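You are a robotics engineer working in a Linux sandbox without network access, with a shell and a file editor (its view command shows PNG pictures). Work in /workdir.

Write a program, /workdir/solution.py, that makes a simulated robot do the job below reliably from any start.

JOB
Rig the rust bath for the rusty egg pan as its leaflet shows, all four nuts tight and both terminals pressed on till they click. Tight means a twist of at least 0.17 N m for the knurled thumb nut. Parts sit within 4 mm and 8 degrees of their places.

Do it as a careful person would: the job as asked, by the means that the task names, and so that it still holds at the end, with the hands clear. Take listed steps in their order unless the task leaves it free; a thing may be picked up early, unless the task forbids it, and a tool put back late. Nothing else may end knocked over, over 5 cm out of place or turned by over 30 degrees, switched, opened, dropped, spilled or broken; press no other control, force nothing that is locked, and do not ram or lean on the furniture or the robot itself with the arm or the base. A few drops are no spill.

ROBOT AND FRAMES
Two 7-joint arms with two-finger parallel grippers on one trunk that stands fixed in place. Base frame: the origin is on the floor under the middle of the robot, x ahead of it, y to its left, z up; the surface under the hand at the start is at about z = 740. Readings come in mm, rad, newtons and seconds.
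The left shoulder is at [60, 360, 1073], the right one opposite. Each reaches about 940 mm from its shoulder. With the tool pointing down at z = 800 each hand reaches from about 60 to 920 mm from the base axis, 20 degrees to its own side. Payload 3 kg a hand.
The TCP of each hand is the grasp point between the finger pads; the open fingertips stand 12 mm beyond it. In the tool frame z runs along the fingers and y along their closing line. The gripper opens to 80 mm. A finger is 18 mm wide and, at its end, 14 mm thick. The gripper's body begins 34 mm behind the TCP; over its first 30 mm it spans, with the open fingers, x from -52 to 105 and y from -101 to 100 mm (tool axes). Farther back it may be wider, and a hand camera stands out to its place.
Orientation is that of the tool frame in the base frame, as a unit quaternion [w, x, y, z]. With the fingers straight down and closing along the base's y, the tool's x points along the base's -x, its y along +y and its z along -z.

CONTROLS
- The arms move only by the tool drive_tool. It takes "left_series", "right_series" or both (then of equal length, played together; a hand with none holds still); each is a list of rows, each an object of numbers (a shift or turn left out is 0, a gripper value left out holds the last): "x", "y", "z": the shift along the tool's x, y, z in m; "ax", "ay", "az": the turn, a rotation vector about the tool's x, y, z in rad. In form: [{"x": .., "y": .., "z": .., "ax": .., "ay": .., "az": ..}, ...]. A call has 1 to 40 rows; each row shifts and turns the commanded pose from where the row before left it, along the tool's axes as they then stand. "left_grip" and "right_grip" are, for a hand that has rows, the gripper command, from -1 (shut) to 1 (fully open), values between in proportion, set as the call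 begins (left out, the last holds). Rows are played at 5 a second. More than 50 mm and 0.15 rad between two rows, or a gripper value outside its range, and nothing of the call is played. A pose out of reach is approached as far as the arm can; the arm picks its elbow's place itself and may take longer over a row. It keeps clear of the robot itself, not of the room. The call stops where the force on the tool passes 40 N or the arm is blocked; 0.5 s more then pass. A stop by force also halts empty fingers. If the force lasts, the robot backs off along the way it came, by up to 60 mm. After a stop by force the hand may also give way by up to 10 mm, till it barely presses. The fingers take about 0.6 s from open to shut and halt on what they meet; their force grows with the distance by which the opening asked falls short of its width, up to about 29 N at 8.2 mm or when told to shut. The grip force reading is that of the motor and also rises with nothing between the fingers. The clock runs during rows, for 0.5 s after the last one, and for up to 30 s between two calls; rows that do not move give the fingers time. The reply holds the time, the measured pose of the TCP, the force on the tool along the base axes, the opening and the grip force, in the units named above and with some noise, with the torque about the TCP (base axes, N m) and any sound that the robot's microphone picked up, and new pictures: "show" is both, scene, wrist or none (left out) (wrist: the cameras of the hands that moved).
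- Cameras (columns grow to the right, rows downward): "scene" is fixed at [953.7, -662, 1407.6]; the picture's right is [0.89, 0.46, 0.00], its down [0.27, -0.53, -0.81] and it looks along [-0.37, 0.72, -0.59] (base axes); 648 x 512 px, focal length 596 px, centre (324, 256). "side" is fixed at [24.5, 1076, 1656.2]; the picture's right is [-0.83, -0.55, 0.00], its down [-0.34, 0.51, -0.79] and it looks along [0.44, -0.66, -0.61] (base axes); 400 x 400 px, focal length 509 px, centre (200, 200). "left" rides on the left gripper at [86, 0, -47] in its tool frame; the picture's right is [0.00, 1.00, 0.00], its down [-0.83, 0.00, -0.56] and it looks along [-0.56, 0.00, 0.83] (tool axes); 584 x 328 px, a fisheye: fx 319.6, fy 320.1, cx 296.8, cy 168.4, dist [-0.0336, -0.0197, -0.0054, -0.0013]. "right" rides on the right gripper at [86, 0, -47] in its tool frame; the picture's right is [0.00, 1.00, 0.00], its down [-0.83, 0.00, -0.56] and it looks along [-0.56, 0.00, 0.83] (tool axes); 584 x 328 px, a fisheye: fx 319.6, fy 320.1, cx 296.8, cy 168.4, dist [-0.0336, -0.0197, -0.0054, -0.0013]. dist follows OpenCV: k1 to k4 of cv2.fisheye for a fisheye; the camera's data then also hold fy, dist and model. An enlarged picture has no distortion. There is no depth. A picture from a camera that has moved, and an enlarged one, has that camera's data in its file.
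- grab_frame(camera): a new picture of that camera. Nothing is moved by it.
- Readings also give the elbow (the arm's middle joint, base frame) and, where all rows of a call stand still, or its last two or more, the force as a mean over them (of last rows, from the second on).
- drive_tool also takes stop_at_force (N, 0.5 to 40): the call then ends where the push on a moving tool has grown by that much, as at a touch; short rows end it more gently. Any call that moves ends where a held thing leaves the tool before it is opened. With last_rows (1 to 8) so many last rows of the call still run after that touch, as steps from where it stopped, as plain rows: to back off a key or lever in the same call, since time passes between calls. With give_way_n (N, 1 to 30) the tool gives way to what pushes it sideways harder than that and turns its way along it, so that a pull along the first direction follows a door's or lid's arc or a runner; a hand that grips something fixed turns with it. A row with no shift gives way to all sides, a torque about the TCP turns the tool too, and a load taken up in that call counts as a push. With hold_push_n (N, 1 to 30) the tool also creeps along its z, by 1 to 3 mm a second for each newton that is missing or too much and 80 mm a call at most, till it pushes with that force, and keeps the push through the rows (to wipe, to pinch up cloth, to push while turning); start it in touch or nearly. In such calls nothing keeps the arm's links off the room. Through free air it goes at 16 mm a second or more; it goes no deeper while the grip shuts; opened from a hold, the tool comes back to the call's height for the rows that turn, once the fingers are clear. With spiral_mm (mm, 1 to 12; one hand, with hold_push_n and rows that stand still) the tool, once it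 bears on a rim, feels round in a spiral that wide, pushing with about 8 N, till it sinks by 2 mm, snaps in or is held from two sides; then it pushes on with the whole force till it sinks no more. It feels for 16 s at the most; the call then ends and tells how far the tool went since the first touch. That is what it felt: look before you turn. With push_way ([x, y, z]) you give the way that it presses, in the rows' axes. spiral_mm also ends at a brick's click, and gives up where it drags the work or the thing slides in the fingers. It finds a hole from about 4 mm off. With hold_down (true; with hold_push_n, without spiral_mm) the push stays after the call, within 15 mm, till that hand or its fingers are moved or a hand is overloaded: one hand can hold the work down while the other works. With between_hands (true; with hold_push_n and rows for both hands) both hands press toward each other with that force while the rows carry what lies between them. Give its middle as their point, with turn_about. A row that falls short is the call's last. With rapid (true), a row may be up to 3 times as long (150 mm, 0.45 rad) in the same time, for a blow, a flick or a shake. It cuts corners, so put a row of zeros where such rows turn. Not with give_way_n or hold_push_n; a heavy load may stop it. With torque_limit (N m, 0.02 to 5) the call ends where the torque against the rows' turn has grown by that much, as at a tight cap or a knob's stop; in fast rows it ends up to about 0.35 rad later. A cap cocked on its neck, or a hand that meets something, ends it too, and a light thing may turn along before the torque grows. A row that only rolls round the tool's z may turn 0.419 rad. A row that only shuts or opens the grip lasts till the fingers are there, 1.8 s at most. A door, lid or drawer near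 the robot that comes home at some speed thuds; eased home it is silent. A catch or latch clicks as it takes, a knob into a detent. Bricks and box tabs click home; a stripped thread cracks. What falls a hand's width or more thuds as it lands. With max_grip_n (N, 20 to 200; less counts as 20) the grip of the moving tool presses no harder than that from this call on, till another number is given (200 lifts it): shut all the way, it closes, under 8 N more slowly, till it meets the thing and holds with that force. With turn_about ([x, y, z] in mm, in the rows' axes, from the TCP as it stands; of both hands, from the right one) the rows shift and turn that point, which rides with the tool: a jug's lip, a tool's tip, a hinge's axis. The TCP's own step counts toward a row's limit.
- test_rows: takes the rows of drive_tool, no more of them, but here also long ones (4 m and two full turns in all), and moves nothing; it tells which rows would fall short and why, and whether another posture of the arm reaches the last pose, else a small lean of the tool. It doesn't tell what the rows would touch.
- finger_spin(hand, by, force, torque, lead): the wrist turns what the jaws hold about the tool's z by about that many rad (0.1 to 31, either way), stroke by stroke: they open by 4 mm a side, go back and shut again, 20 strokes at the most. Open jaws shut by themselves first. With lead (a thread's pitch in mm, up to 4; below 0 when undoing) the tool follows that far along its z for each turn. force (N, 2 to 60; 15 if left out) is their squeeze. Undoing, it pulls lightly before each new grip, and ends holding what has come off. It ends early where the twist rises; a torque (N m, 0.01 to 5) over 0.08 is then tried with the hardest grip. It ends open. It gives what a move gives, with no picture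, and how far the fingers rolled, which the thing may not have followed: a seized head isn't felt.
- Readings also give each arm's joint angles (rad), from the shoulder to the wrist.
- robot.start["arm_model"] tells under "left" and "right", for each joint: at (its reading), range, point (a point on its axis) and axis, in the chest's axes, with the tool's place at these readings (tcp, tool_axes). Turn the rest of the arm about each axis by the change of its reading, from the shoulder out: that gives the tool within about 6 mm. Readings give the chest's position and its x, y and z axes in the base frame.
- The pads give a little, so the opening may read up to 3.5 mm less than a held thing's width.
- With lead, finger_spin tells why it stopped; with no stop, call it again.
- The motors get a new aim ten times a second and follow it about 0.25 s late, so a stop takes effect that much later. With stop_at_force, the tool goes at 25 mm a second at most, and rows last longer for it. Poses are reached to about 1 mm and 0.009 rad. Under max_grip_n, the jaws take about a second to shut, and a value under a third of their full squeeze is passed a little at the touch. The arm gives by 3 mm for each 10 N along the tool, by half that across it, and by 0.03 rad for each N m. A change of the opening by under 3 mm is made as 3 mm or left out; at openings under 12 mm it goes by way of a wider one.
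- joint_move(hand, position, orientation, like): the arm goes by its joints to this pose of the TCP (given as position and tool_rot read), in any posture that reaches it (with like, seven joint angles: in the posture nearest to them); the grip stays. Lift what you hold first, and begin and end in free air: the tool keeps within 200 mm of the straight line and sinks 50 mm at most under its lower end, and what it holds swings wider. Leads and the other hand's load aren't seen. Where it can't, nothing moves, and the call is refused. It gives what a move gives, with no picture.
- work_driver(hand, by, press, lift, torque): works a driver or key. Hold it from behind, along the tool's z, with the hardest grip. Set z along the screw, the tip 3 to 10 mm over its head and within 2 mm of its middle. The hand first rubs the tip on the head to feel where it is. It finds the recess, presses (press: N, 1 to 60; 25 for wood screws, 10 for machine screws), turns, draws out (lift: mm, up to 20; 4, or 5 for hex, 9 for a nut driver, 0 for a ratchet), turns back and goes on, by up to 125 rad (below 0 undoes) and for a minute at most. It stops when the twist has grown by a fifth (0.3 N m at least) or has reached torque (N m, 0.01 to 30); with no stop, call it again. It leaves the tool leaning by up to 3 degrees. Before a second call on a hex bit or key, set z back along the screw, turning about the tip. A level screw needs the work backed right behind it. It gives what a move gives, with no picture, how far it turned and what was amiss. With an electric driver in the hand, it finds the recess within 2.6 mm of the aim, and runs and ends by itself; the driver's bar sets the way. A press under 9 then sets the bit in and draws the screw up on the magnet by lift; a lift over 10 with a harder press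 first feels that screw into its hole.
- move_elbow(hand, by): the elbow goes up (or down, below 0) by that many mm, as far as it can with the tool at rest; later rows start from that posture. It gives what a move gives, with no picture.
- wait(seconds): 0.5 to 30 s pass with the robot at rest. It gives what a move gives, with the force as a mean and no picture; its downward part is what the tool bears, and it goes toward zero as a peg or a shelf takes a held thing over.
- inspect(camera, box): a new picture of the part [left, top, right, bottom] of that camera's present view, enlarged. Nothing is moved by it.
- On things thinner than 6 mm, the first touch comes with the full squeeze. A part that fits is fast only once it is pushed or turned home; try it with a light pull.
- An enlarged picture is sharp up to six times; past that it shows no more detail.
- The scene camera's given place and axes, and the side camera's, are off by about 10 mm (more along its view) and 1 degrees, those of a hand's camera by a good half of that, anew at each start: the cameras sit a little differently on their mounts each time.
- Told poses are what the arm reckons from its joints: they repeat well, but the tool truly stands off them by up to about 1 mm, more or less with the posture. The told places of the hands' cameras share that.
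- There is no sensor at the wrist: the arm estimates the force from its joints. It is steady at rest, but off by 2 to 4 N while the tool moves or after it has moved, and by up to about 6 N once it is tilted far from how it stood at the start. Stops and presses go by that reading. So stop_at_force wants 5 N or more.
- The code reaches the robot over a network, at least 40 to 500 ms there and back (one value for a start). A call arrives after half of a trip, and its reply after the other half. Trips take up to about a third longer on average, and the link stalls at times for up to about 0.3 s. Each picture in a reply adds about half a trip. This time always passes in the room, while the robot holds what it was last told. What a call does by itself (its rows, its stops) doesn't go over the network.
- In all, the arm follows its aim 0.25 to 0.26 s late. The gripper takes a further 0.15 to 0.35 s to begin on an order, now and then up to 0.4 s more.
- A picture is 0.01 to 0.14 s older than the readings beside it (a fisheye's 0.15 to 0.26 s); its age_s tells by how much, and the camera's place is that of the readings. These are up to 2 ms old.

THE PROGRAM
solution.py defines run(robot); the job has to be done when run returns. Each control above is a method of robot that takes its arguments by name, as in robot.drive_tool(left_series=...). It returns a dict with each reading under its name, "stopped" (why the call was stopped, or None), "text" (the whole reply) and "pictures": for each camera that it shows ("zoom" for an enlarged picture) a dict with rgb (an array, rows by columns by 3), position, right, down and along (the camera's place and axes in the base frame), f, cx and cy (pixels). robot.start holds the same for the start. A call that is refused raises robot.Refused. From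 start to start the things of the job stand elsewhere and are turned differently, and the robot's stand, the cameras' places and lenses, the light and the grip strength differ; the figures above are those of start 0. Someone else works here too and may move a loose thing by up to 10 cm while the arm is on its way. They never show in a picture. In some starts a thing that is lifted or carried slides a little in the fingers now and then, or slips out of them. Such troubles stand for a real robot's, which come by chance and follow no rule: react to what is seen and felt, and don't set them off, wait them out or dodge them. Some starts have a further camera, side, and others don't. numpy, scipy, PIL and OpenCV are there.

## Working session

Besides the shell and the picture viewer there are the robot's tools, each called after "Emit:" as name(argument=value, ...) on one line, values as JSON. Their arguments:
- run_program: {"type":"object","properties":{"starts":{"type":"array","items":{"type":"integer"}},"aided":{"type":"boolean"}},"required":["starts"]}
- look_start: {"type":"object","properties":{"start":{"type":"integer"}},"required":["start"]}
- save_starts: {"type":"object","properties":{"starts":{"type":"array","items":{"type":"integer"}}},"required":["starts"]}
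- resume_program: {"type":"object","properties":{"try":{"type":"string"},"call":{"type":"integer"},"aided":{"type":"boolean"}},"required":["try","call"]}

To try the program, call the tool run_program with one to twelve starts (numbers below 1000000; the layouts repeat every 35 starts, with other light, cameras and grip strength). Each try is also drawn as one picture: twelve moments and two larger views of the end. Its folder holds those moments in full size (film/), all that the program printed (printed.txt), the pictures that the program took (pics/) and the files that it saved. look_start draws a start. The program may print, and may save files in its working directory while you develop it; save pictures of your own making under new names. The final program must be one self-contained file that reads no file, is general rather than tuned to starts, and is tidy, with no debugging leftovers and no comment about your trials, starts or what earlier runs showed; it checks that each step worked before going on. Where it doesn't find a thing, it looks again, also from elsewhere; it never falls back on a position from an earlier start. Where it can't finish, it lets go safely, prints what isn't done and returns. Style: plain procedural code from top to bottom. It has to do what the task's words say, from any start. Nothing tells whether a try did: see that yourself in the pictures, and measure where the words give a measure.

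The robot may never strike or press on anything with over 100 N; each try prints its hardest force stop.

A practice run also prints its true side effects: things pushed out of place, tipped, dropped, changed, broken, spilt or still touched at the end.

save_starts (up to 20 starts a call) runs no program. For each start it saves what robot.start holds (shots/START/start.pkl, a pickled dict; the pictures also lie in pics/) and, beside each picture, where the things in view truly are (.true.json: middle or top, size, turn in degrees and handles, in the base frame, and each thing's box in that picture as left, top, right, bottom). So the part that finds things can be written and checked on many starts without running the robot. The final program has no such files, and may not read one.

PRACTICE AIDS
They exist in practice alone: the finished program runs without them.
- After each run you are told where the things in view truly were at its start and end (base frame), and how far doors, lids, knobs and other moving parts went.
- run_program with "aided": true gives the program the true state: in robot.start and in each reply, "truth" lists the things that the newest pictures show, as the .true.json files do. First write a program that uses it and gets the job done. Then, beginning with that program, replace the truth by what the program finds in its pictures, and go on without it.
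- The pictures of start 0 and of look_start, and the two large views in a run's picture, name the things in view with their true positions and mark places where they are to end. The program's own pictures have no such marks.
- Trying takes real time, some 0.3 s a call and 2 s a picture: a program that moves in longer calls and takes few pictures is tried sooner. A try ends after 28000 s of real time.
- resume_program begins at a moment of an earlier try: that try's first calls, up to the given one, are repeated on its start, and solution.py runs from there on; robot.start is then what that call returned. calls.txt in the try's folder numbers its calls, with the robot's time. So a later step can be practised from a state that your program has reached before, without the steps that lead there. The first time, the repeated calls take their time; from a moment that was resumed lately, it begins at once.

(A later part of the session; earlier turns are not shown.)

View /workdir/runs/030_start68/pics/000_scene.png

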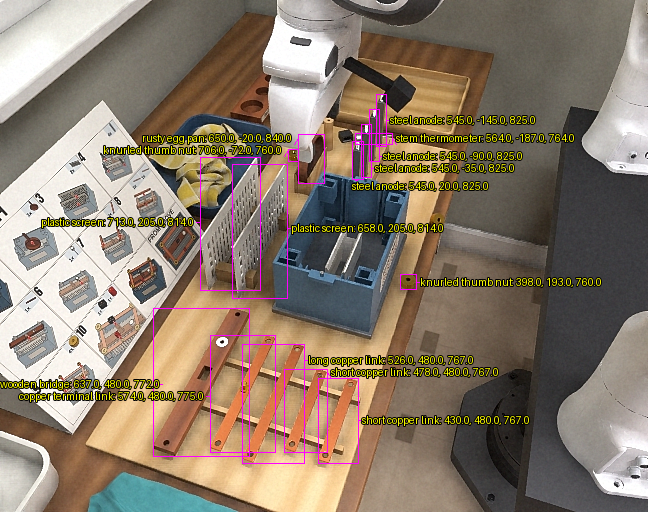

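View /workdir/runs/030_start68/pics/000_side.png

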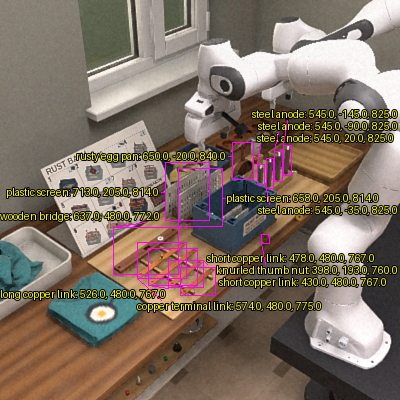

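View /workdir/runs/030_start68/pics/000_right.png

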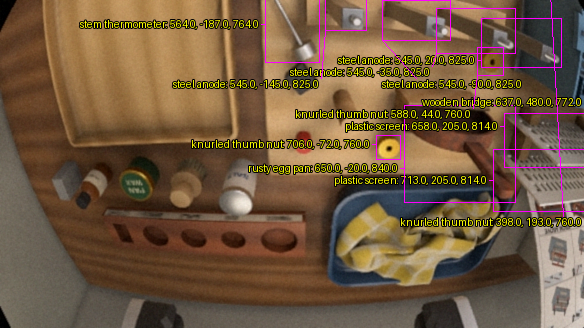

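```bash
cd /workdir && cat src/00_head.py src/25_world.py src/30_motion.py
```

```text
"""Rigs the rust bath for the egg pan as its leaflet shows.

Lengths are in mm. Poses are 4 x 4 matrices in the tank's frame: the origin lies on the board under the
middle of the tank, x points away from the tank's label, y along the tank to the left, z up.
"""
import contextlib
import itertools
import math

import cv2
import numpy as np
from numpy.linalg import inv, norm
from scipy.spatial.transform import Rotation

OTHER = {'left': 'right', 'right': 'left'}
SIDE = {'left': 1, 'right': -1}

LINK = {}       # the robot itself
NOW = {}        # the newest readings
AIM = {}        # per hand: the commanded pose in the base frame
BASE = {}       # per hand: the tank's frame in the base frame, as that arm reckons it
MOUNT = {}      # per hand: how its camera truly sits off its told place
TINT = {}       # per hand: the board's colour in its camera
AWKWARD = {'left': [], 'right': []}     # per hand: the poses that it failed to get to
SOUNDS = []     # what the microphone has picked up
PARTS = {}      # per part: its shape, its last known pose and the hand that holds it


class Trouble(Exception):
    """A step did not work."""


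# ---------------------------------------------------------------- poses

def frame(place=(0, 0, 0), turn=(0, 0, 0)):
    pose = np.eye(4)
    pose[:3, :3] = cv2.Rodrigues(np.array(turn, float))[0]
    pose[:3, 3] = place
    return pose


def shift(x=0.0, y=0.0, z=0.0):
    return frame((x, y, z))


def spin(axis, degrees):
    return frame(turn=math.radians(degrees) * np.eye(3)['xyz'.index(axis)])


def turned(pose, count, rest=np.eye(4)):
    return np.array([pose @ spin('z', 360 * k / count) @ rest for k in range(count)])


def apply(pose, points):
    return np.asarray(points, float) @ pose[:3, :3].T + pose[:3, 3]


def placed_at(poses, points):
    return points @ poses[:, :3, :3].transpose(0, 2, 1) + poses[:, None, :3, 3]


def turn_of(pose):
    return Rotation.from_matrix(pose[:3, :3]).as_rotvec()


def unit(vectors):
    return vectors / (norm(vectors, axis=-1, keepdims=True) + 1e-12)


def swing(a, b):
    """The least turn that takes direction a to direction b, as a rotation vector."""
    axis = np.cross(a, b)
    return unit(axis + [1e-12, 0, 0]) * math.atan2(norm(axis), np.dot(a, b))


def tilt_of(pose):
    return math.degrees(math.acos(np.clip(pose[2, 2], -1, 1)))


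def downward(place=(0, 0, 0), yaw=0.0, pitch=0.0):
    """A tool pose. At yaw 0 the camera is on the robot's side; pitch lowers the camera's side of the hand."""
    return frame(place) @ spin('z', yaw) @ spin('y', 180 - pitch)


def lean_and_yaw(hand, pose):
    """Splits a tool's orientation into its lean from the vertical and its yaw within that wrist's range."""
    lean = swing([0, 0, -1], pose[:3, 2])
    level = frame(turn=-lean) @ pose
    least = -180 - 65 * SIDE[hand]
    return lean, (math.degrees(math.atan2(-level[1, 0], -level[0, 0])) - least) % 360 + least
# ---------------------------------------------------------------- what stands on the table

TABLE = -12.0
TABLE_EDGE = -140
MAP_CORNER = np.array([-500, -800])
BOARD = block((-116.5, 243), around(840), (TABLE, 0))
RACKS = joined(
    block((15, 55), (-374.5, -160), (0, 30)),
    block((123, 157), (-275, -175), (0, 50)),
    *[mere_bulk(block((133, 222), (s * 68, s * 85), (0, 28))) for s in SIGNS],
    *[mere_bulk(block((-102, 148), around(6, 275 + s * 40), (0, 14))) for s in SIGNS])
CLUTTER = joined(
    block((-108, 184), (-790, -450), (TABLE, 17)),
    rod(40, (TABLE, 63), 243, -454),
    block((212, 490), (-790, -490), (TABLE, 130)),
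    block((300, 490), (-490, -367), (TABLE, 20)),
    block((254, 490), (-340, -50), (TABLE, 27)),
    block((320, 490), (-330, -40), (TABLE, 55)),
    block((-110, 490), (437, 790), (TABLE, 40)),
    block((235, 490), (445, 790), (TABLE, 90)),
    block((266, 490), (-15, 420), (TABLE, 15)),
    *[block((280 + 20 * k, 490), (-10, 420), (TABLE, 40 + 40 * k)) for k in range(8)])
POST_TOP = shift(140, -335, 72)
ROOMY_SPOTS = [(-50, -230, 0), (-50, -300, 0), (35, -267.5, 30), (35, -322.5, 30), (-50, -365, 0)]


def lay_out_kit():
    """Lists the parts in the leaflet's order.

    A part waits at `pose`, belongs at `seat`, which `base` carries, and comes clear of it `entry` mm higher up;
    the last `proud` mm are screwed or pressed.
    It is seated in the grip `hold`, `width` wide, and let go by opening `slack` wider. If it lies so that this grip is not to be had, it is taken
    at one of its `pinches` (height, axis, width) and set upright at its `stand`, where it may `sway` about x
    and y. `turns` counts its like sides.
    """
    def add(name, shape, seat, pose=None, **facts):
        PARTS[name] = dict(shape=shape, seat=seat, pose=pose, hand=None, done=False, base=None, small=pose is None,
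                           taker='right', stand=POST_TOP if pose is None else pose, sway=(0.002, 0.002), turns=1, pinches=[], proud=0, slack=6)
        PARTS[name].update(facts)

    for name, shape in (('tank', joined(TANK, mere_bulk(TANK_FITTINGS))), ('racks', RACKS), ('clutter', mere_bulk(CLUTTER))):
        add(name, shape, np.eye(4), np.eye(4), done=True)
    add('post', POST, POST_TOP, POST_TOP, done=True)
    add('pan', PAN, shift(z=17), shift(140, -225, 3), colour='rust', entry=58, sway=(0.03, 0.03), hold=downward((0, 0, 164)), width=16.6,
        pinches=[(135, 'y', 16.6, 20, 0), (135, 'x', 8, 20, 0)])
    for k, (x, seat) in enumerate(((148, -33), (203, 33)), 1):
        add(f'screen {k}', SCREEN, shift(seat, 0, 14), shift(x), colour='grey', entry=114, sway=(0.002, 0.03), taker='left', turns=2,
            hold=downward((0, 45, 118), -90), width=3)
    for k, (x, y) in enumerate(CORNERS, 1):
        add(f'anode {k}', ANODE, shift(x, y, 14), shift(35, -130 - 55 * k), colour='grey', entry=114, sway=(0.03, 0.03), turns=4,
            hold=downward((0, 0, 126)), width=14, pinches=[(118, 'x', 14, 10, 5), (118, 'y', 14, 10, 5)])
    add('bridge', BRIDGE, shift(z=RIM), shift(127, 275, 14), colour='brown', entry=76, taker='left', slack=3.5,
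        hold=downward((0, -45, 16), -90), width=32, pinches=[(8, 'x', 32, 2, 40)])
    add('thermometer', THERMOMETER, shift(0, -59.5, 64), colour='grey', entry=74, base='bridge', turns=36, stand=POST_TOP @ shift(z=-68),
        hold=downward((0, 0, 83)), width=24,
        pinches=[(74.5, 'y', 24, 4, 0), (74.5, 'z', 13, 7, 7), (15, 'y', 3.6, 8, 0), (42, 'y', 3.6, 18, 0)])
    link = dict(colour='rust', entry=21, taker='left', turns=2, hold=downward((0, 24, 7.5), -90, 15), width=16,
                pinches=[(3.3, 'x', 16, 0, 20)])
    for k, (x, y) in enumerate(((-80, 90), (-32, -90)), 1):
        add(f'short link {k}', SHORT_LINK, shift(0, y, 146) @ spin('z', 90), shift(x, 275, 14), **link)
    add('long link', LONG_LINK, shift(58, 0, 149), shift(16, 275, 14), **link)
    add('terminal link', TERMINAL_LINK, shift(-58, 0, 149), shift(64, 275, 14), **link)
    for k, (x, y) in enumerate(CORNERS, 1):
        add(f'nut {k}', NUT, shift(x, y, 152.5), colour='brass', entry=15, proud=5.5, base=f'anode {k}', turns=36,
            hold=downward((0, 0, 15.5)), width=25.5, pinches=[(9.5, 'y', 25.6, 3, 0), (7.5, 'z', 15, 3.5, 3.5)])
    add('black cap', BLACK_CAP, shift(z=174), colour='black', entry=21, proud=5, base='pan', turns=2,
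        hold=downward((0, 0, 18), 90), width=16.4,
        pinches=[(12, 'x', 16.4, 7, 9), (12, 'y', 26.2, 7, 5), (11.3, 'z', 22.6, 9, 5)])
    add('red cap', RED_CAP, shift(-58, 0, 154.5), colour='red', entry=19, proud=5, base='terminal link', turns=36,
        hold=downward((0, 0, 18)), width=19, pinches=[(11, 'y', 19, 6, 0), (11, 'z', 22, 3.5, 3.5)])


def pose_of(name):
    part = PARTS[name]
    return tool(part['hand']) @ part['grip'] if part['hand'] else part['pose']


def on_tank(pose):
    return PARTS['tank']['pose'] @ pose


def solids_of(names):
    return [solid for name in names if pose_of(name) is not None for solid in moved(PARTS[name]['shape'], pose_of(name))['solids']]


def among(view, *left_out):
    """The view with all that may hide the named parts."""
    return dict(view, blockers=view['blockers'] + solids_of(name for name in PARTS if name not in left_out))


def height_map(*left_out):
    """How high things stand, mm by mm, without the named parts and those in the hands."""
    lying = solids_of(name for name, part in PARTS.items() if name not in left_out and not part['hand'])
    heights = np.full((1600, 1000), TABLE, np.float32)
    heights[:, :TABLE_EDGE - 5 - MAP_CORNER[0]] = -100
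    for points in sorted((skin([solid], solid[1].max() / 3) for solid in BOARD['solids'] + lying), key=lambda points: points[:, 2].max()):
        cv2.fillConvexPoly(heights, cv2.convexHull(np.rint(points[:, :2] - MAP_CORNER).astype(np.int32)), float(points[:, 2].max()))
    return heights


def swollen(heights, margin):
    return cv2.dilate(heights, cv2.getStructuringElement(cv2.MORPH_ELLIPSE, (2 * margin + 1,) * 2))


def over(points, heights):
    """How high each point is over the map."""
    cells = np.clip(np.rint(points[..., :2] - MAP_CORNER).astype(int), 0, np.array(heights.shape[::-1]) - 1)
    return points[..., 2] - heights[cells[..., 1], cells[..., 0]]
# ---------------------------------------------------------------- moving and looking

def call(control, **arguments):
    reply = getattr(LINK['robot'], control)(**arguments)
    NOW.update({key: value for key, value in reply.items() if key != 'pictures'})
    SOUNDS.append(str(reply.get('heard')))
    return reply


def told_pose(hand):
    w, x, y, z = NOW[hand + '_tool_rot']
    return frame(NOW[hand + '_position'], Rotation.from_quat([x, y, z, w]).as_rotvec())


def tool(hand):
    return inv(BASE[hand]) @ told_pose(hand)


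def aimed(hand):
    return inv(BASE[hand]) @ AIM[hand]


def width(hand):
    return NOW[hand + '_gripper_width']


def hand_shape(hand, whole=True):
    fingers = both_fingers(FINGER, width(hand))
    return moved(joined(fingers, PALM) if whole else fingers, tool(hand))


def poses_between(hand, start, goal, step):
    """The poses on the straight way, a row apart; the wrist turns the way round that stays within its range."""
    (lean0, yaw0), (lean1, yaw1) = lean_and_yaw(hand, start), lean_and_yaw(hand, goal)
    angle = norm(lean1 - lean0) + math.radians(abs(yaw1 - yaw0))
    count = max(1, math.ceil(max(norm(goal[:3, 3] - start[:3, 3]) / step, angle / min(0.14, step / 100))))
    return [frame((1 - t) * start[:3, 3] + t * goal[:3, 3], (1 - t) * lean0 + t * lean1) @ downward(yaw=(1 - t) * yaw0 + t * yaw1)
            for t in np.arange(1, count + 1) / count]


def rows_for(start, poses):
    steps = [inv(a) @ b for a, b in zip([start] + poses, poses)]
    return [dict(zip(('x', 'y', 'z', 'ax', 'ay', 'az'), map(float, [*step[:3, 3] / 1000, *turn_of(step)]))) for step in steps]


def path_through(hand, goals, step):
    """The base-frame poses of the rows that lead through the goals, with a row of rest at each."""
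    poses = [AIM[hand]]
    for goal in goals:
        poses += poses_between(hand, poses[-1], BASE[hand] @ goal, step)
        poses.append(poses[-1])
    return poses[1:]


def move(hand, *goals, step=45.0, opening=None, **options):
    """Drives through the goals. Gives True where nothing stopped the hand."""
    if opening is not None:
        options[hand + '_grip'] = float(np.clip(opening / 40 - 1, -1, 1))
    poses = path_through(hand, goals, step)
    for first in range(0, len(poses), 40):
        batch = poses[first:first + 40]
        reply = call('drive_tool', **{hand + '_series': rows_for(AIM[hand], batch)}, **options)
        AIM[hand] = told_pose(hand)
        miss = inv(batch[-1]) @ AIM[hand]
        for name, part in PARTS.items():
            if part['hand'] == hand and 'left the tool' in (reply['stopped'] or ''):
                part['hand'] = None
                raise Trouble(f'the {name} slipped out of the fingers')
        if reply['stopped'] or norm(miss[:3, 3]) > 12:
            return False
        # The motors' aims are coarse: a small miss says little about the commanded pose.
        AIM[hand] = AIM[hand] @ inv(frame(np.clip(0.75 * miss[:3, 3], -0.55, 0.55), np.clip(0.75 * turn_of(miss), -0.005, 0.005)))
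    return True


def must_move(hand, *goals, **options):
    if not move(hand, *goals, **options):
        AWKWARD[hand].append(goals[-1])
        raise Trouble(f'the {hand} hand was stopped on its way')


def set_opening(hand, opening):
    call('drive_tool', **{hand + '_series': [{'z': 0.0}], hand + '_grip': float(np.clip(opening / 40 - 1, -1, 1))})


def at_height(pose, z):
    return shift(z=z - pose[2, 3]) @ pose


def route(hand, goal):
    """The way to the goal: up till the hand and its load clear everything on the way, across and down."""
    start = aimed(hand)
    load = [solid for part in PARTS.values() if part['hand'] == hand for solid in moved(part['shape'], part['grip'])['solids']]
    points = skin(both_fingers(FINGER, 80)['solids'] + PALM['solids'] + load, 12)
    heights = np.maximum(swollen(height_map(), 18), 85) + 18
    level = max(pose[2, 3] - over(apply(pose, points), heights).min() for pose in [start] + poses_between(hand, start, goal, 20))
    return [at_height(pose, level) for pose in (start, goal) if pose[2, 3] < level - 1] + [goal]


def rest_pose(hand):
    return downward((400, SIDE[hand] * 630, 1100))


def raise_elbow(hand):
    angles = NOW[hand + '_joint angles']
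    if abs(math.sin(angles[1]) * math.sin(angles[2])) > 0.25:
        call('move_elbow', hand=hand, by=300)
        AIM[hand] = told_pose(hand)


def ease(hand):
    """Gives the arm an easy posture. Where its joints have wound themselves up, it unwinds out at its own side."""
    raise_elbow(hand)
    angles = NOW[hand + '_joint angles']
    if abs(angles[2]) > 1.6 or abs(angles[4]) > 2.3:
        move(hand, *route(hand, inv(BASE[hand]) @ rest_pose(hand)))
        with contextlib.suppress(LINK['robot'].Refused):
            call('joint_move', hand=hand, position=rest_pose(hand)[:3, 3].tolist(), orientation=[0, 0, 1, 0],
                 like=[float(angle) for angle in LINK['robot'].start['arm_model'][hand]['at']])
        AIM[hand] = told_pose(hand)


def reachable(hand, goal, *further):
    """Whether the hand can travel to the goal and go straight on through the further poses."""
    ease(hand)
    poses = [AIM[hand]]
    for pose in route(hand, goal) + list(further):
        poses += poses_between(hand, poses[-1], BASE[hand] @ pose, 150)[2::3] + [BASE[hand] @ pose]
    try:
        return 'every row is in reach' in call('test_rows', **{hand + '_series': rows_for(poses[0], poses[1:])})['text']
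    except LINK['robot'].Refused:
        return False


def forearm_gap(hand, goal):
    """How high the forearm, as it lies now, stays over everything when the hand is shifted to the goal."""
    model, pose = LINK['robot'].start['arm_model'][hand], inv(BASE[hand]) @ frame(NOW['chest position'])
    for point, axis, at, angle in list(zip(model['point'], model['axis'], model['at'], NOW[hand + '_joint angles']))[:5]:
        pose = pose @ frame(point, np.multiply(axis, angle - at)) @ inv(frame(point))
    along, across = np.multiply(model['axis'][4], -SIDE[hand]), model['axis'][5]
    points = model['point'][5] + skin(FOREARM['solids'], 15) @ [np.cross(across, along), across, along]
    return over(apply(pose, points) + (goal - tool(hand))[:3, 3], swollen(height_map(), 3)).min()


def travel(hand, goal, opening=None, above=0.0):
    """Goes to a pose `above` mm over the goal, slowly and ready to stop where the hand comes down near something."""
    ease(hand)
    end = shift(z=above) @ goal
    points = apply(end, skin(both_fingers(FINGER, opening or width(hand))['solids'] + PALM['solids'], 10))
    wary = 6 - over(points, swollen(height_map(), 9)).min()
    way = route(hand, shift(z=max(wary, 0)) @ end)
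    descent = [way.pop()] if goal[2, 3] < 130 and len(way) > 1 and norm((way[-1] - way[-2])[:2]) < 1e-6 else []
    arrived = move(hand, *way, opening=opening)
    raise_elbow(hand)
    if not (arrived and forearm_gap(hand, goal) > 5 and move(hand, *descent)):
        AWKWARD[hand].append(goal)
        raise Trouble(f'the {hand} arm does not get to where it is wanted')
    if wary > 0:
        must_move(hand, end, step=6, stop_at_force=12)


def approach(hand, goal, opening=None):
    """Goes as near to a viewpoint as the arm can."""
    ease(hand)
    move(hand, *route(hand, goal), opening=opening)


def park(hand):
    if norm((AIM[hand] - rest_pose(hand))[:3, 3]) > 20:
        travel(hand, inv(BASE[hand]) @ rest_pose(hand))


def viewpoint(point, distance, yaw, pitch):
    """The tool pose that has the point in the middle of the hand camera's picture."""
    return downward(point, yaw, pitch) @ inv(frame(apply(TOLD_CAMERA, (0, 0, distance))))


def look(hand, point=None, size=0.0):
    """An enlarged picture of that hand's camera: `size` mm round the point, or else the widest square."""
    half, middle = 164, np.array([297, 164])
    if point is not None:
        camera = dict(LINK['lens'][hand], pose=tool(hand) @ MOUNT[hand] @ TOLD_CAMERA)
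        half = int(np.clip(camera['f'] * math.atan2(size / 2, norm(point - camera['pose'][:3, 3])), 40, 164))
        middle = np.clip(project(camera, point), half, [584 - half, 328 - half]).astype(int)
    box = [int(v) for v in (*(middle - half), *(middle + half))]
    return make_view(call('inspect', camera=hand, box=box)['pictures']['zoom'], hand)
```

```bash
cd /workdir && cat src/40_calibrate.py src/70_job.py
```

```text
# ---------------------------------------------------------------- finding the tank and calibrating the hands on it

def likeliest_tank(views, poses, gap):
    scores = sum(outline_contrast(dict(view, cue=blueness(view)), TANK_BODY, np.array(poses), gap) for view in views)
    return [poses[i] for i in np.argsort(-scores)]


def tank_candidates(pictures):
    """Places in the base frame where the pictures show something like the blue tank, the likeliest first."""
    grid = [shift(x, y, 752) for x in range(250, 800, 12) for y in range(-350, 450, 12)]
    found = []
    for pose in likeliest_tank([make_view(picture) for picture in pictures.values()], grid, 10)[:400]:
        if all(norm(pose[:3, 3] - other[:3, 3]) > 70 for other in found):
            found.append(pose)
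    return found[:3]


def finger_mount(views):
    """The camera's mount as far as the open finger pads tell it."""
    offsets = np.array([shift(*xyz) for xyz in itertools.product(np.arange(-16, 16, 1.5), repeat=3)])
    scores = sum(outline_contrast(dict(view, cue=darkness(view), pose=view['told']), both_fingers(PAD, 80),
                                  view['told_tool'] @ offsets, 1.0) for view in views)
    return inv(offsets[scores.argmax()])


def nearby_tank(views, base, mount):
    grid = [base @ shift(x, y) @ spin('z', turn) for x in range(-48, 49, 6) for y in range(-48, 49, 6) for turn in range(-21, 22, 3)]
    return likeliest_tank([dict(view, pose=camera_pose(view, mount)) for view in views], grid, 4)[0]


def fit_tank(views, base, mount, rough):
    """Fits the tank's frame and the camera's mount together to the tank and the finger pads in the views."""
    pads = both_fingers(PAD, 80)
    darks = [dict(view, cue=darkness(view), blockers=[]) for view in views]
    views = [dict(view, blockers=moved(both_fingers(FINGER, 80), view['told_tool'])['solids']) for view in views]
    views = [dict(view, cue=blueness(view)) for view in views] if rough else views

    def unpack(x):
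        return base @ frame(x[:3], (0, 0, x[3])), mount @ frame(x[4:7], x[7:])

    def scene(x):
        tank, camera = unpack(x)
        return ([(dict(view, pose=camera_pose(view, camera)), TANK_RIM if rough else TANK, tank) for view in views]
                + [(dict(view, pose=camera_pose(view, camera)), pads, view['told_tool']) for view in darks] * 3)

    x, quality = fit_edges(scene, [10, 10, 3, 0.05, 3, 3, 3, 0.012, 0.012, 0.012], (10, 7, 5, 3, 2) if rough else (2, 1.5, 1, 1))
    return (*unpack(x), quality)


def board_tint(hand, views):
    points = np.array([[x, y, 0.0] for x in range(-110, 240, 8) for y in range(-250, 250, 8)])
    colours = []
    for view in views:
        view = dict(view, pose=inv(BASE[hand]) @ camera_pose(view, MOUNT[hand]))
        pixels = project(view, points)
        seen = in_picture(view, pixels) & ~hidden(points, view['pose'][:3, 3], solids_of(PARTS), 15)
        colours.append(sample(view['smooth'], pixels[None])[0, seen])
    return 2 * np.log(np.median(np.concatenate(colours), axis=0))


def calibrate(hand):
    """Looks at the tank from four sides. Gives True where it was found; sets that hand's frame, mount and tint."""
    views = []
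    for yaw, pitch in ((0, -30), (-50, 0), (40, -5), (120, -5)):
        approach(hand, viewpoint((0, 0, 103), 265, -SIDE[hand] * yaw, pitch), opening=80)
        views.append(look(hand))
        if len(views) == 1:
            BASE[hand] = nearby_tank(views, BASE[hand], np.eye(4))
    mount = finger_mount(views)
    base, mount, _ = fit_tank(views, nearby_tank(views, BASE[hand], mount), mount, True)
    base, mount, quality = fit_tank(views, base, mount, False)
    if quality > 0.55:
        BASE[hand], MOUNT[hand] = base, mount
        TINT[hand] = board_tint(hand, views)
    return quality > 0.55


def find_tank(robot):
    LINK.update(robot=robot, lens={hand: make_view(robot.start['pictures'][hand]) for hand in OTHER})
    NOW.update({key: value for key, value in robot.start.items() if key != 'pictures'})
    AIM.update({hand: told_pose(hand) for hand in OTHER})
    pictures = robot.start['pictures']
    for _ in range(2):
        for candidate in tank_candidates(pictures):
            BASE.update(left=candidate, right=candidate)
            MOUNT.update(left=np.eye(4), right=np.eye(4))
            park('right')
            found = calibrate('left')
            park('left')
            BASE['right'] = BASE['left']
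            if found and calibrate('right'):
                return
        pictures = {camera: call('grab_frame', camera=camera)['pictures'][camera] for camera in pictures}
    raise Trouble('the tank was not found')


def follow_tank(hand):
    """Looks whether the tank has been pushed. What is seated on it goes along."""
    old, views = PARTS['tank']['pose'], []
    for yaw, pitch in ((30, -20), (100, -10)):
        approach(hand, old @ viewpoint((0, 0, 80), 400, -SIDE[hand] * yaw, pitch))
        views.append(among(look(hand), 'tank'))
    grid = [old @ shift(x, y) @ spin('z', turn) for x in range(-96, 97, 8) for y in range(-96, 97, 8) for turn in range(-16, 17, 4)]
    fits = []
    for guess in [old] + likeliest_tank(views, grid, 5)[:3]:
        guess, _ = fit_pose([dict(view, cue=blueness(view)) for view in views], joined(TANK_BODY, TANK_FOOT), guess,
                            (5, 5, 0, 0, 0, 0.04), (10, 7, 5, 3, 2))
        fits.append(fit_pose(views, TANK, guess, (2, 2, 0, 0, 0, 0.02), (4, 3, 2, 1.5, 1, 1)))
    new, quality = max(fits, key=lambda fit: fit[1])
    if quality > 0.45 and apart(TANK, old, new) > 1.5:
        for name, part in PARTS.items():
            if part['done'] and name not in ('racks', 'clutter', 'post'):
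                part['pose'] = new @ inv(old) @ part['pose']
# ---------------------------------------------------------------- the job

def choose_hand(name):
    """Picks a hand that reaches both the rack and the seat of a large part, if need be from another of its like sides."""
    part = PARTS[name]
    for sides, (hand, make_way) in itertools.product((1, part['turns']), zip(hands_for(name), (watch_tank, park))):
        make_way(OTHER[hand])
        for stand, seat in itertools.product(turned(part['stand'], sides), turned(part['seat'], sides)):
            put = on_tank(seat) @ part['hold']
            if reachable(hand, stand @ part['hold'], shift(z=part['entry'] + 35) @ put, put):
                part.update(taker=hand, stand=stand, seat=seat)
                return
    raise Trouble(f'neither hand can carry the {name} to its seat')


def check_rack(name):
    """Looks whether a large part stands in its rack, and notes how."""
    part = PARTS[name]
    choose_hand(name)
    middle, size = middle_and_size(name, part['stand'])
    approach(part['taker'], viewpoint(middle, max(1.15 * size, 230), 0, -10), opening=80)
    views = [look_at(part['taker'], name, part['stand'])]
    slides = (0, -10, 10, -20, 20, -30, 30) if np.ptp(part['shape']['edges'][:, 0, 1]) > 120 else (0,)
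    pose, quality = max((fit_part(name, views, shift(y=slide) @ part['stand'], (3, 3, 0.4, *part['sway'], 0.04), (6, 4, 3, 2, 1, 1))
                         for slide in slides), key=lambda fit: fit[1])
    if quality > 0.35:
        part['pose'] = pose
    return quality > 0.35


def advance(name):
    """Takes the part one step nearer to its seat: into the open, to a better stand or onto the seat itself."""
    part = PARTS[name]
    if not part['small'] and check_rack(name):
        way = part['hold'], part['width'], part['width'] + 20, on_tank(part['seat']), True
    else:
        locate(name)
        way = plan(name, False) or plan(name, True)
    if way is None:
        return drag(name)
    hold, size, opening, target, is_seat = way
    grasp(name, hold, size, opening)
    if not is_seat:
        lift(name)
        return put_down(name, target)
    seats = turned(on_tank(part['seat']), part['turns'])
    seat = min(seats, key=lambda seat: apart(part['shape'], seat, part['pose']))
    if not is_home(name, part['pose'], seat, part['proud'] + 1):
        SOUNDS.clear()
        lift(name)
        seat = lower_onto(name, target)
    fasten(name, seat)


def recover(name):
    """Gets the hand clear after a step that failed. A part that is still held goes back to where it was taken from."""
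    part = PARTS[name]
    hand = part['taker']
    if not part['hand'] or width(hand) < 0.5:
        part['hand'] = None
        set_opening(hand, max(width(hand), part.get('size', 0)) + part['slack'])
    move(hand, shift(z=40) @ tool(hand), step=15)
    if part['hand']:
        try:
            put_down(name, part['pose'])
        except Trouble:
            if part['hand']:
                lay_aside(name)


def install(name):
    troubles = []
    for _ in range(16):
        try:
            advance(name)
        except Trouble as trouble:
            print(f'Trying again: {trouble}.')
            troubles.append(str(trouble))
            recover(name)
        if PARTS[name]['done']:
            return
        if any(troubles.count(trouble) > 3 for trouble in troubles):
            break
    raise Trouble(f'the {name} could not be fitted')


def check_rig():
    """Looks the finished rig over from two sides."""
    views = []
    for yaw in (40, 130):
        approach('right', on_tank(viewpoint((0, 0, 140), 330, yaw, -5)), opening=80)
        views.append(registered(look('right')))
    for name, part in PARTS.items():
        if part['small'] or 'link' in name:
            pose, quality = fit_part(name, views, part['pose'], (1.5, 1.5, 1, 0.02, 0.02, 0.02))
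            part['done'] = quality > 0.2 and is_home(name, pose, part['pose'], 0)


def stand_clear():
    """Lets go of whatever is still held, on the first thing that bears it, and takes the hands away."""
    for name, part in PARTS.items():
        if part['hand']:
            lower(part['hand'], at_height(aimed(part['hand']), 0), force=7)
            let_go(name)
    for hand in BASE:
        park(hand)


def run(robot):
    lay_out_kit()
    try:
        find_tank(robot)
        for name in [name for name, part in PARTS.items() if not part['done']]:
            if name == 'thermometer':
                measure_post()
            install(name)
        check_rig()
    except (Trouble, robot.Refused) as trouble:
        print(f'Stopping: {trouble}.')
    try:
        stand_clear()
    except (Trouble, robot.Refused) as trouble:
        print(f'The hands are not all clear: {trouble}.')
    undone = [name for name, part in PARTS.items() if not part['done']]
    print('Not done: ' + ', '.join(undone) if undone else 'The rust bath is rigged.')
```

```bash
cd /workdir && cat src/50_planning.py src/55_locating.py
```

```text
# ---------------------------------------------------------------- choosing grips and places

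GAPS = (9.0, 6.0)           # by how much the fingers open wider than the part: with room, and in a tight place
WORST_PICKS = (4.0, 12.0)   # how awkward it may be to take it
CLOSING = {'x': [spin('z', 90)], 'y': [np.eye(4)], 'z': [spin('x', 90), spin('x', -90)]}
RANDOM = np.random.default_rng(0)


def room_in(heights):
    """The height map widened by each of the margins that a hand wants."""
    return {margin: swollen(heights, margin) for margin in (2, 4, 5, 7, 8, 11)}


def easiest_postures(hand, poses):
    """For each tool pose: the forearm's frame in the arm's easiest posture with the elbow up, and the strain of that posture."""
    least, most = LINK['robot'].start['arm_model'][hand]['range'][6]
    rolls = SIDE[hand] * np.linspace(least + 0.2, most - 0.2, 32)
    wrists = poses[:, None] @ np.array([frame((0, 0, -207), (0, 0, np.pi + roll)) @ shift(-88) for roll in rolls])
    way = wrists[..., :3, 3] - apply(inv(BASE[hand]), (60, SIDE[hand] * 360, 1073))
    reach, outward = norm(way, axis=-1), unit(way * [1, 1, 0])
    # Shoulder, elbow and wrist form a triangle; the forearm's axis is cranked against its side.
    dip = np.arccos(np.minimum((reach ** 2 + 392.8 ** 2 - 326.6 ** 2) / (2 * 392.8 * reach), 1)) + 0.212 - np.arcsin(way[..., 2] / reach)
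    along = np.cos(dip)[..., None] * outward - np.sin(dip)[..., None] * [0, 0, 1]
    x, askew, z = np.einsum('pkij,pki->jpk', wrists[..., :3, :3], along)
    bend = np.arctan2(x, z)
    twist = np.arccos(np.clip((np.cross(outward, [0, 0, 1]) * wrists[..., :3, 1]).sum(-1), -1, 1))
    strain = (askew / 0.25) ** 2 + (twist / 1.7) ** 4 + twist * ramp(bend, 0.3, -0.1) + 3 * ramp(bend, -0.1, -0.4)
    strain[(strain > 4.5) | (bend < -0.4) | (reach < 230) | (reach > 710)] = np.inf
    best = np.arange(len(poses)), strain.argmin(1)
    forearms = wrists[best]
    forearms[:, :3, :3] = forearms[:, :3, :3] @ Rotation.from_rotvec(bend[best][:, None] * [0, 1, 0]).as_matrix()
    return forearms, strain[best]


def awkwardness(hand, poses, openings, room):
    """For each tool pose: how it strains the arm and how near the hand comes to things; infinite where it can't be."""
    lean, roll = np.degrees(np.arccos(np.clip(-poses[:, 2, 2], -1, 1))), np.abs(poses[:, 2, 1])
    yaw = np.arctan2(-poses[:, 0, 1], poses[:, 1, 1]) + SIDE[hand] * math.radians(60)
    costs = (lean / 45) ** 2 + 4 * roll - 0.3 * np.cos(yaw) + RANDOM.uniform(0.3, 0.4, len(poses))
    for failed in AWKWARD[hand]:
        costs += 3 * ((norm((poses - failed)[:, :3, 3], axis=1) < 25) & ((poses * failed)[:, :3, :3].sum((1, 2)) > 2.9))
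    costs[(lean > 92) | (roll > 0.25)] = np.inf
    fingers = [solid for size in openings for solid in both_fingers(FINGER, size)['solids']]
    bodies = (skin(fingers, 6), 0), (skin(PALM['solids'], 13), 3), (skin(FOREARM['solids'], 30), 3)
    possible = np.flatnonzero(np.isfinite(costs))
    for some in (possible[first:first + 500] for first in range(0, len(possible), 500)):
        forearms, strain = easiest_postures(hand, poses[some])
        costs[some] += strain
        for frames, (points, extra) in zip((poses[some], poses[some], forearms), bodies if room else ()):
            left = np.isfinite(costs[some])
            placed = placed_at(frames[left], points)
            for margin, above, fine in ((2, 1, np.inf), (4, 1.8, 1.5), (8, 2.4, 0.6)):
                costs[some[left]] += np.where(over(placed, room[margin + extra]).min(1) < above + extra, fine, 0)
    return costs


def first_reachable(hand, poses, costs, missed):
    """The index of the cheapest pose that the hand can get to, or None. Poses out of reach are noted in `missed`."""
    for index in np.argsort(costs)[:np.isfinite(costs).sum()]:
        pose = poses[index]
        if all(norm(turn_of(inv(other) @ pose)) > 0.3 or norm((other - pose)[:3, 3]) > 25 for other in missed):
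            park(OTHER[hand])
            if reachable(hand, pose):
                return index
            missed.append(pose)
    return None


def holds_of(name, tight):
    """The ways to pinch the part, each with its width and a cost for being off the middle of the part or the pads.

    For a tight place they are many more, scattered over the faces that can be pinched.
    """
    part = PARTS[name]
    body, found = skin(part['shape']['solids'], 3), []
    for height, axis, size, along, across in part['pinches']:
        choices = [(closing, 0, 0, angle, back, side) for closing, angle, back, side in
                   itertools.product(CLOSING[axis], range(0, 360, 10), (0, 4, 7.5, 10), (0, -4, 4))]
        for k in range(2500 * tight):
            spot = np.clip(RANDOM.uniform(-1.4, 1.4, 4), -1, 1) * [across, along, 5, 5]
            choices.append((CLOSING[axis][k % len(CLOSING[axis])], *spot[:2], RANDOM.uniform(0, 360), 5 + spot[2], spot[3]))
        for closing, x, z, angle, back, side in choices:
            hold = shift(z=height) @ closing @ frame((x, 0, z), (0, math.radians(angle), 0)) @ shift(side, 0, -back)
            aside, between, ahead = np.abs(apply(inv(hold), body) + [0, 0, 200]).T
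            if ahead.min() > 167 and not ((between > size / 2 + 0.6) & (aside < 10.5) & (ahead < 213)).any():
                found.append((hold, size, (back / 8) ** 2 + (side / 4) ** 2 + (x / (across + 1)) ** 2 + (z / (along + 1)) ** 2))
    return found


def costs_of(hand, poses, holds, room, gap):
    """The tool poses for each hold on each of the part's poses, and their awkwardness."""
    tools = poses[None] @ np.array([hold for hold, _, _ in holds])[:, None]
    sizes, costs = np.array([size for _, size, _ in holds]), np.zeros(tools.shape[:2])
    for size in set(sizes):
        costs[sizes == size] = awkwardness(hand, tools[sizes == size].reshape(-1, 4, 4), (size, size + gap), room).reshape(-1, len(poses))
    return tools, costs


def rests_on(name, sides, spots, room):
    """Poses of the part on the spots, and how awkward it is to take it from there so that it can be set upright."""
    part = PARTS[name]
    body, poses = skin(part['shape']['solids'], 4), []
    for side, spot in itertools.product(sides, spots):
        side = side @ frame(-heart_of(name))
        if norm(apply(part['pose'], heart_of(name)) - spot) > 40:
            poses += list(turned(frame(spot) @ shift(z=-apply(side, body)[:, 2].min()), 18, side))
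    poses = np.array([pose for pose in poses if over(apply(pose, body), room[7]).min() > -0.5])
    if not len(poses):
        return poses, np.zeros(0)
    holds = [hold for hold in holds_of(name, False) if hold[0][2, 2] < -0.4]
    costs = costs_of('right', poses, holds, room, GAPS[0])[1].min(0)
    best = np.argsort(costs)[:min(60, np.isfinite(costs).sum())]
    return poses[best], costs[best]


def places_for(name, tight, room):
    """Where the part may go next, from the seat to a mere roomy spot: the holds that will do, its poses there and their costs."""
    part = PARTS[name]
    yield [(part['hold'], part['width'], 0)], turned(on_tank(part['seat']), part['turns']), 0, True
    holds = holds_of(name, tight)
    if apart(part['shape'], part['pose'], part['stand']) > 40 or tilt_of(part['pose']) > 10:
        yield holds, turned(part['stand'], 36 if part['small'] else part['turns']), 0, False
    lying = [spin(axis, 90 * sign) for axis in ('y' if part['turns'] > 4 else 'yx') for sign in SIGNS]
    if 'nut' in name or 'cap' in name:
        rests = ([np.eye(4)], ROOMY_SPOTS), (lying, ROOMY_SPOTS), (lying, [part['stand'][:3, 3]])
    else:
        rests = [(lying, ROOMY_SPOTS)] if part['small'] or 'anode' in name else []
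    for sides, spots in rests:
        yield holds, *rests_on(name, sides, spots, room), False


def hands_for(name):
    return PARTS[name]['taker'], OTHER[PARTS[name]['taker']]


def plan(name, tight):
    """How the part is to be taken, if it can be: the hold, its width, the opening, where it goes and whether that is its seat."""
    part = PARTS[name]
    room = room_in(height_map(name))
    twins, gap = turned(part['pose'], part['turns']), GAPS[tight]
    known, missed = {}, {'left': [], 'right': []}
    for (holds, targets, onward, is_seat), hand in ((place, hand) for place in places_for(name, tight, room) for hand in hands_for(name)):
        if (hand, is_seat) not in known:
            known[hand, is_seat] = costs_of(hand, twins, holds, room, gap)
        picks, pick_costs = known[hand, is_seat]
        pick_costs = np.where(pick_costs < WORST_PICKS[tight], pick_costs, np.inf)
        usable = np.flatnonzero(np.isfinite(pick_costs.min(1)))
        if not len(usable) or not len(targets):
            continue
        puts, put_costs = costs_of(hand, targets, [holds[k] for k in usable], None if is_seat else room, part['slack'] - 1)
        put_costs += onward
        totals = pick_costs.min(1)[usable] + put_costs.min(1) + [holds[k][2] for k in usable]
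        for row in np.argsort(totals)[:np.isfinite(totals).sum()]:
            twin = first_reachable(hand, picks[usable[row]], pick_costs[usable[row]], missed[hand])
            target = None if twin is None else first_reachable(hand, puts[row], put_costs[row], missed[hand])
            if target is not None:
                part.update(pose=twins[twin], taker=hand)
                hold, size, _ = holds[usable[row]]
                return hold, size, size + gap, targets[target], is_seat
    return None


def plan_drag(name):
    """A tool pose with the shut fingertips on the part's top, and a shift that takes the part to where it can be pinched."""
    part = PARTS[name]
    hand, pose, room = part['taker'], part['pose'], room_in(height_map(name))
    heart, body = apply(pose, heart_of(name)), apply(pose, skin(part['shape']['solids'], 3))
    touches = list(itertools.product(range(0, 360, 10), (0, 10, -10, 20, -20, 30, -30, -45), (0, 5, -5), (0, 7, -7)))
    poses = np.array([shift(*heart[:2], body[:, 2].max()) @ spin('z', yaw) @ downward((x, y, 0), 0, pitch) @ shift(-8 * np.sign(pitch), 0, -12)
                      for yaw, pitch, x, y in touches])
    extras = np.array([abs(pitch) / 20 + abs(x) / 4 + abs(y) / 14 for _, pitch, x, y in touches])
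    costs = awkwardness(hand, poses, [2], room) + extras
    keep = np.argsort(costs)[:min(150, np.isfinite(costs).sum())]
    poses, extras = poses[keep], extras[keep]
    rolls = part['turns'] > 4 and tilt_of(pose) > 20
    ways = [sign * unit(pose[:3, 2] * [1, 1, 0]) for sign in SIGNS] if rolls else turned(np.eye(4), 12)[:, :3, 0]
    holds = [hold for hold in holds_of(name, False) if hold[2] in ((7.5 / 8) ** 2, (10 / 8) ** 2)]
    ground, options = height_map(name), []
    for way in (length * direction for direction in ways for length in (15, 28, 42, 60)):
        stages = np.linspace(0.25, 1, 4)[:, None] * way
        underfoot = over(heart + 1.2 * stages, ground) - over(heart, ground)
        if over(body + stages[:, None], room[2]).min() < -3 or underfoot.max() > 3:
            continue
        costs = np.max([awkwardness(hand, frame(share * way) @ poses, [2], room) for share in (0, 0.5, 1)], axis=0) + extras
        after = costs_of(hand, frame(way) @ turned(pose, part['turns']), holds, room, GAPS[0])[1].min() if np.isfinite(costs).any() else np.inf
        options += [(cost + after + norm(way) / 30, start, way) for cost, start in zip(costs, poses)]
    best = first_reachable(hand, [start for _, start, _ in options], np.array([cost for cost, _, _ in options]), [])
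    if best is None:
        raise Trouble(f'the {hand} hand cannot get at the {name}')
    return options[best][1:]
# ---------------------------------------------------------------- looking for the parts

def middle_and_size(name, pose):
    points = apply(pose, PARTS[name]['shape']['edges'][:, 0])
    return (points.min(0) + points.max(0)) / 2, norm(np.ptp(points, axis=0))


def look_at(hand, name, pose):
    middle, size = middle_and_size(name, pose)
    return look(hand, middle, size + 50)


def close_ups(hand, name, pose):
    """Two pictures from different sides of the place where the part is thought to be."""
    place = apply(pose, heart_of(name))
    size = 2 * norm(PARTS[name]['shape']['edges'][:, 0] - heart_of(name), axis=1).max() + 40
    poses = np.array([viewpoint(place, max(190, size) + more, yaw, pitch)
                      for more in (0, 50, 110, 180) for yaw in range(0, 360, 20) for pitch in (0, -16)])
    eyes = (poses @ TOLD_CAMERA)[:, :3, 3]
    ways = unit(eyes - place)
    marks = place + [[x, y, 4] for x in (-9, 0, 9) for y in (-9, 0, 9)]
    others = solids_of(other for other in PARTS if other != name and other not in loose_parts())
    covered = hidden(np.tile(marks, (len(poses), 1)), np.repeat(eyes, len(marks), axis=0), others, 3).reshape(len(poses), -1).mean(1)
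    costs = awkwardness(hand, poses, [80], room_in(swollen(height_map(name), 10) + 15)) + norm(eyes - place, axis=1) / 60 + 8 * covered
    views, missed = [], []
    for _ in range(2):
        best = first_reachable(hand, poses, costs, missed)
        if best is None:
            raise Trouble(f'the {hand} hand cannot get a view of the {name}')
        travel(hand, poses[best], opening=80)
        views.append(look(hand, place, size))
        costs = costs + 12 * np.abs(ways @ ways[best] - 0.65)
    return views


def survey(yaws):
    """Pictures of all the board from above."""
    views = []
    for hand in ('left', 'right'):
        for x, y in ((-90, 140), (160, 140), (160, 290), (-90, 290)):
            poses = np.array([viewpoint((x, SIDE[hand] * y, 0), 380, -SIDE[hand] * yaw, pitch) for pitch in (-32, -18, 0) for yaw in yaws])
            best = first_reachable(hand, poses, np.arange(len(poses)), [])
            if best is not None:
                travel(hand, poses[best], opening=80)
                views.append(look(hand))
    return views


def sightings(name, views):
    """Rough poses of what looks like the part in the views, the likeliest first."""
    scored = []
    for view in views:
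        for place in blobs(view, name):
            cues = [cue_for(view, name)]
            pose = likely_poses(name, [view], cues, place)[0]
            cover, whole = overlap(name, [view], cues, pose), in_picture(view, project(view, place), 25)
            if cover > (0.15 if whole else 0.3):
                scored.append(((cover + 2 * refined(name, [view], pose)[1]) * (1 if whole else 0.5), pose))
    found = []
    for _, pose in sorted(scored, key=lambda entry: -entry[0]):
        if all(norm(apply(pose, heart_of(name)) - apply(other, heart_of(name))) > 19 for other in found):
            found.append(pose)
    return found


def guesses_for(name):
    """Where to look for the part: where it was last, then wherever a survey shows its like. Notes the other loose parts too."""
    if PARTS[name]['pose'] is not None:
        yield PARTS[name]['pose']
    for yaws in ((90, 140, 30), (20, 160, 90)):
        views, seen = survey(yaws), {}
        for other in [name] + [loose for loose in loose_parts() if loose != name]:
            kind = other.rstrip(' 1234')
            if kind not in seen:
                seen[kind] = sightings(other, views)
                if other == name:
                    guesses = seen[kind][:5]
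            PARTS[other]['pose'] = seen[kind].pop(0) if seen[kind] else None
        yield from guesses
    yield PARTS[name]['stand']


def examine(name, guess):
    """Looks closely at a small or strayed part. Gives its pose, or None where it isn't there."""
    part = PARTS[name]
    place = apply(guess, heart_of(name))
    part['taker'] = 'left' if apply(BASE['right'], place)[1] > 150 else 'right'
    views = close_ups(part['taker'], name, guess)
    if tilt_of(guess) < 10 and min(norm(guess[:3, 3] - home[:3, 3]) for home in (part['stand'], on_tank(part['seat']))) < 10:
        pose, quality = refined(name, views, guess)
        if quality > 0.45 and tilt_of(pose) < 10 and dot_agreement(name, views, pose) >= 0 and not (part['small'] and unrest(name, pose)):
            return pose
    pose, cover, quality = search_pose(name, views, place)
    if norm(apply(pose, heart_of(name)) - place) > 14 and cover > 0.3:
        pose, cover, quality = search_pose(name, close_ups(part['taker'], name, pose), apply(pose, heart_of(name)))
    return pose if cover > 0.3 and quality > 0.4 else None


def locate(name):
    part = PARTS[name]
    for guess in guesses_for(name):
        pose = examine(name, guess)
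        if pose is not None:
            break
    else:
        part['pose'] = None
        raise Trouble(f'the {name} was not found')
    either_way_up = name.startswith(('short link', 'long link'))
    part['pose'] = upended(name, pose) if either_way_up and tilt_of(pose) > 90 else pose
    for other in loose_parts():
        if other != name and PARTS[other]['pose'] is not None and norm(
                apply(PARTS[other]['pose'], heart_of(other)) - apply(pose, heart_of(name))) < 13:
            PARTS[other]['pose'] = None


def measure_post():
    pose, quality = fit_part('post', close_ups('right', 'post', POST_TOP), POST_TOP, (2, 2, 1, 0, 0, 0))
    if quality > 0.35:
        PARTS['post']['pose'] = pose
        for name in loose_parts():
            PARTS[name]['stand'] = pose @ inv(POST_TOP) @ PARTS[name]['stand']
```

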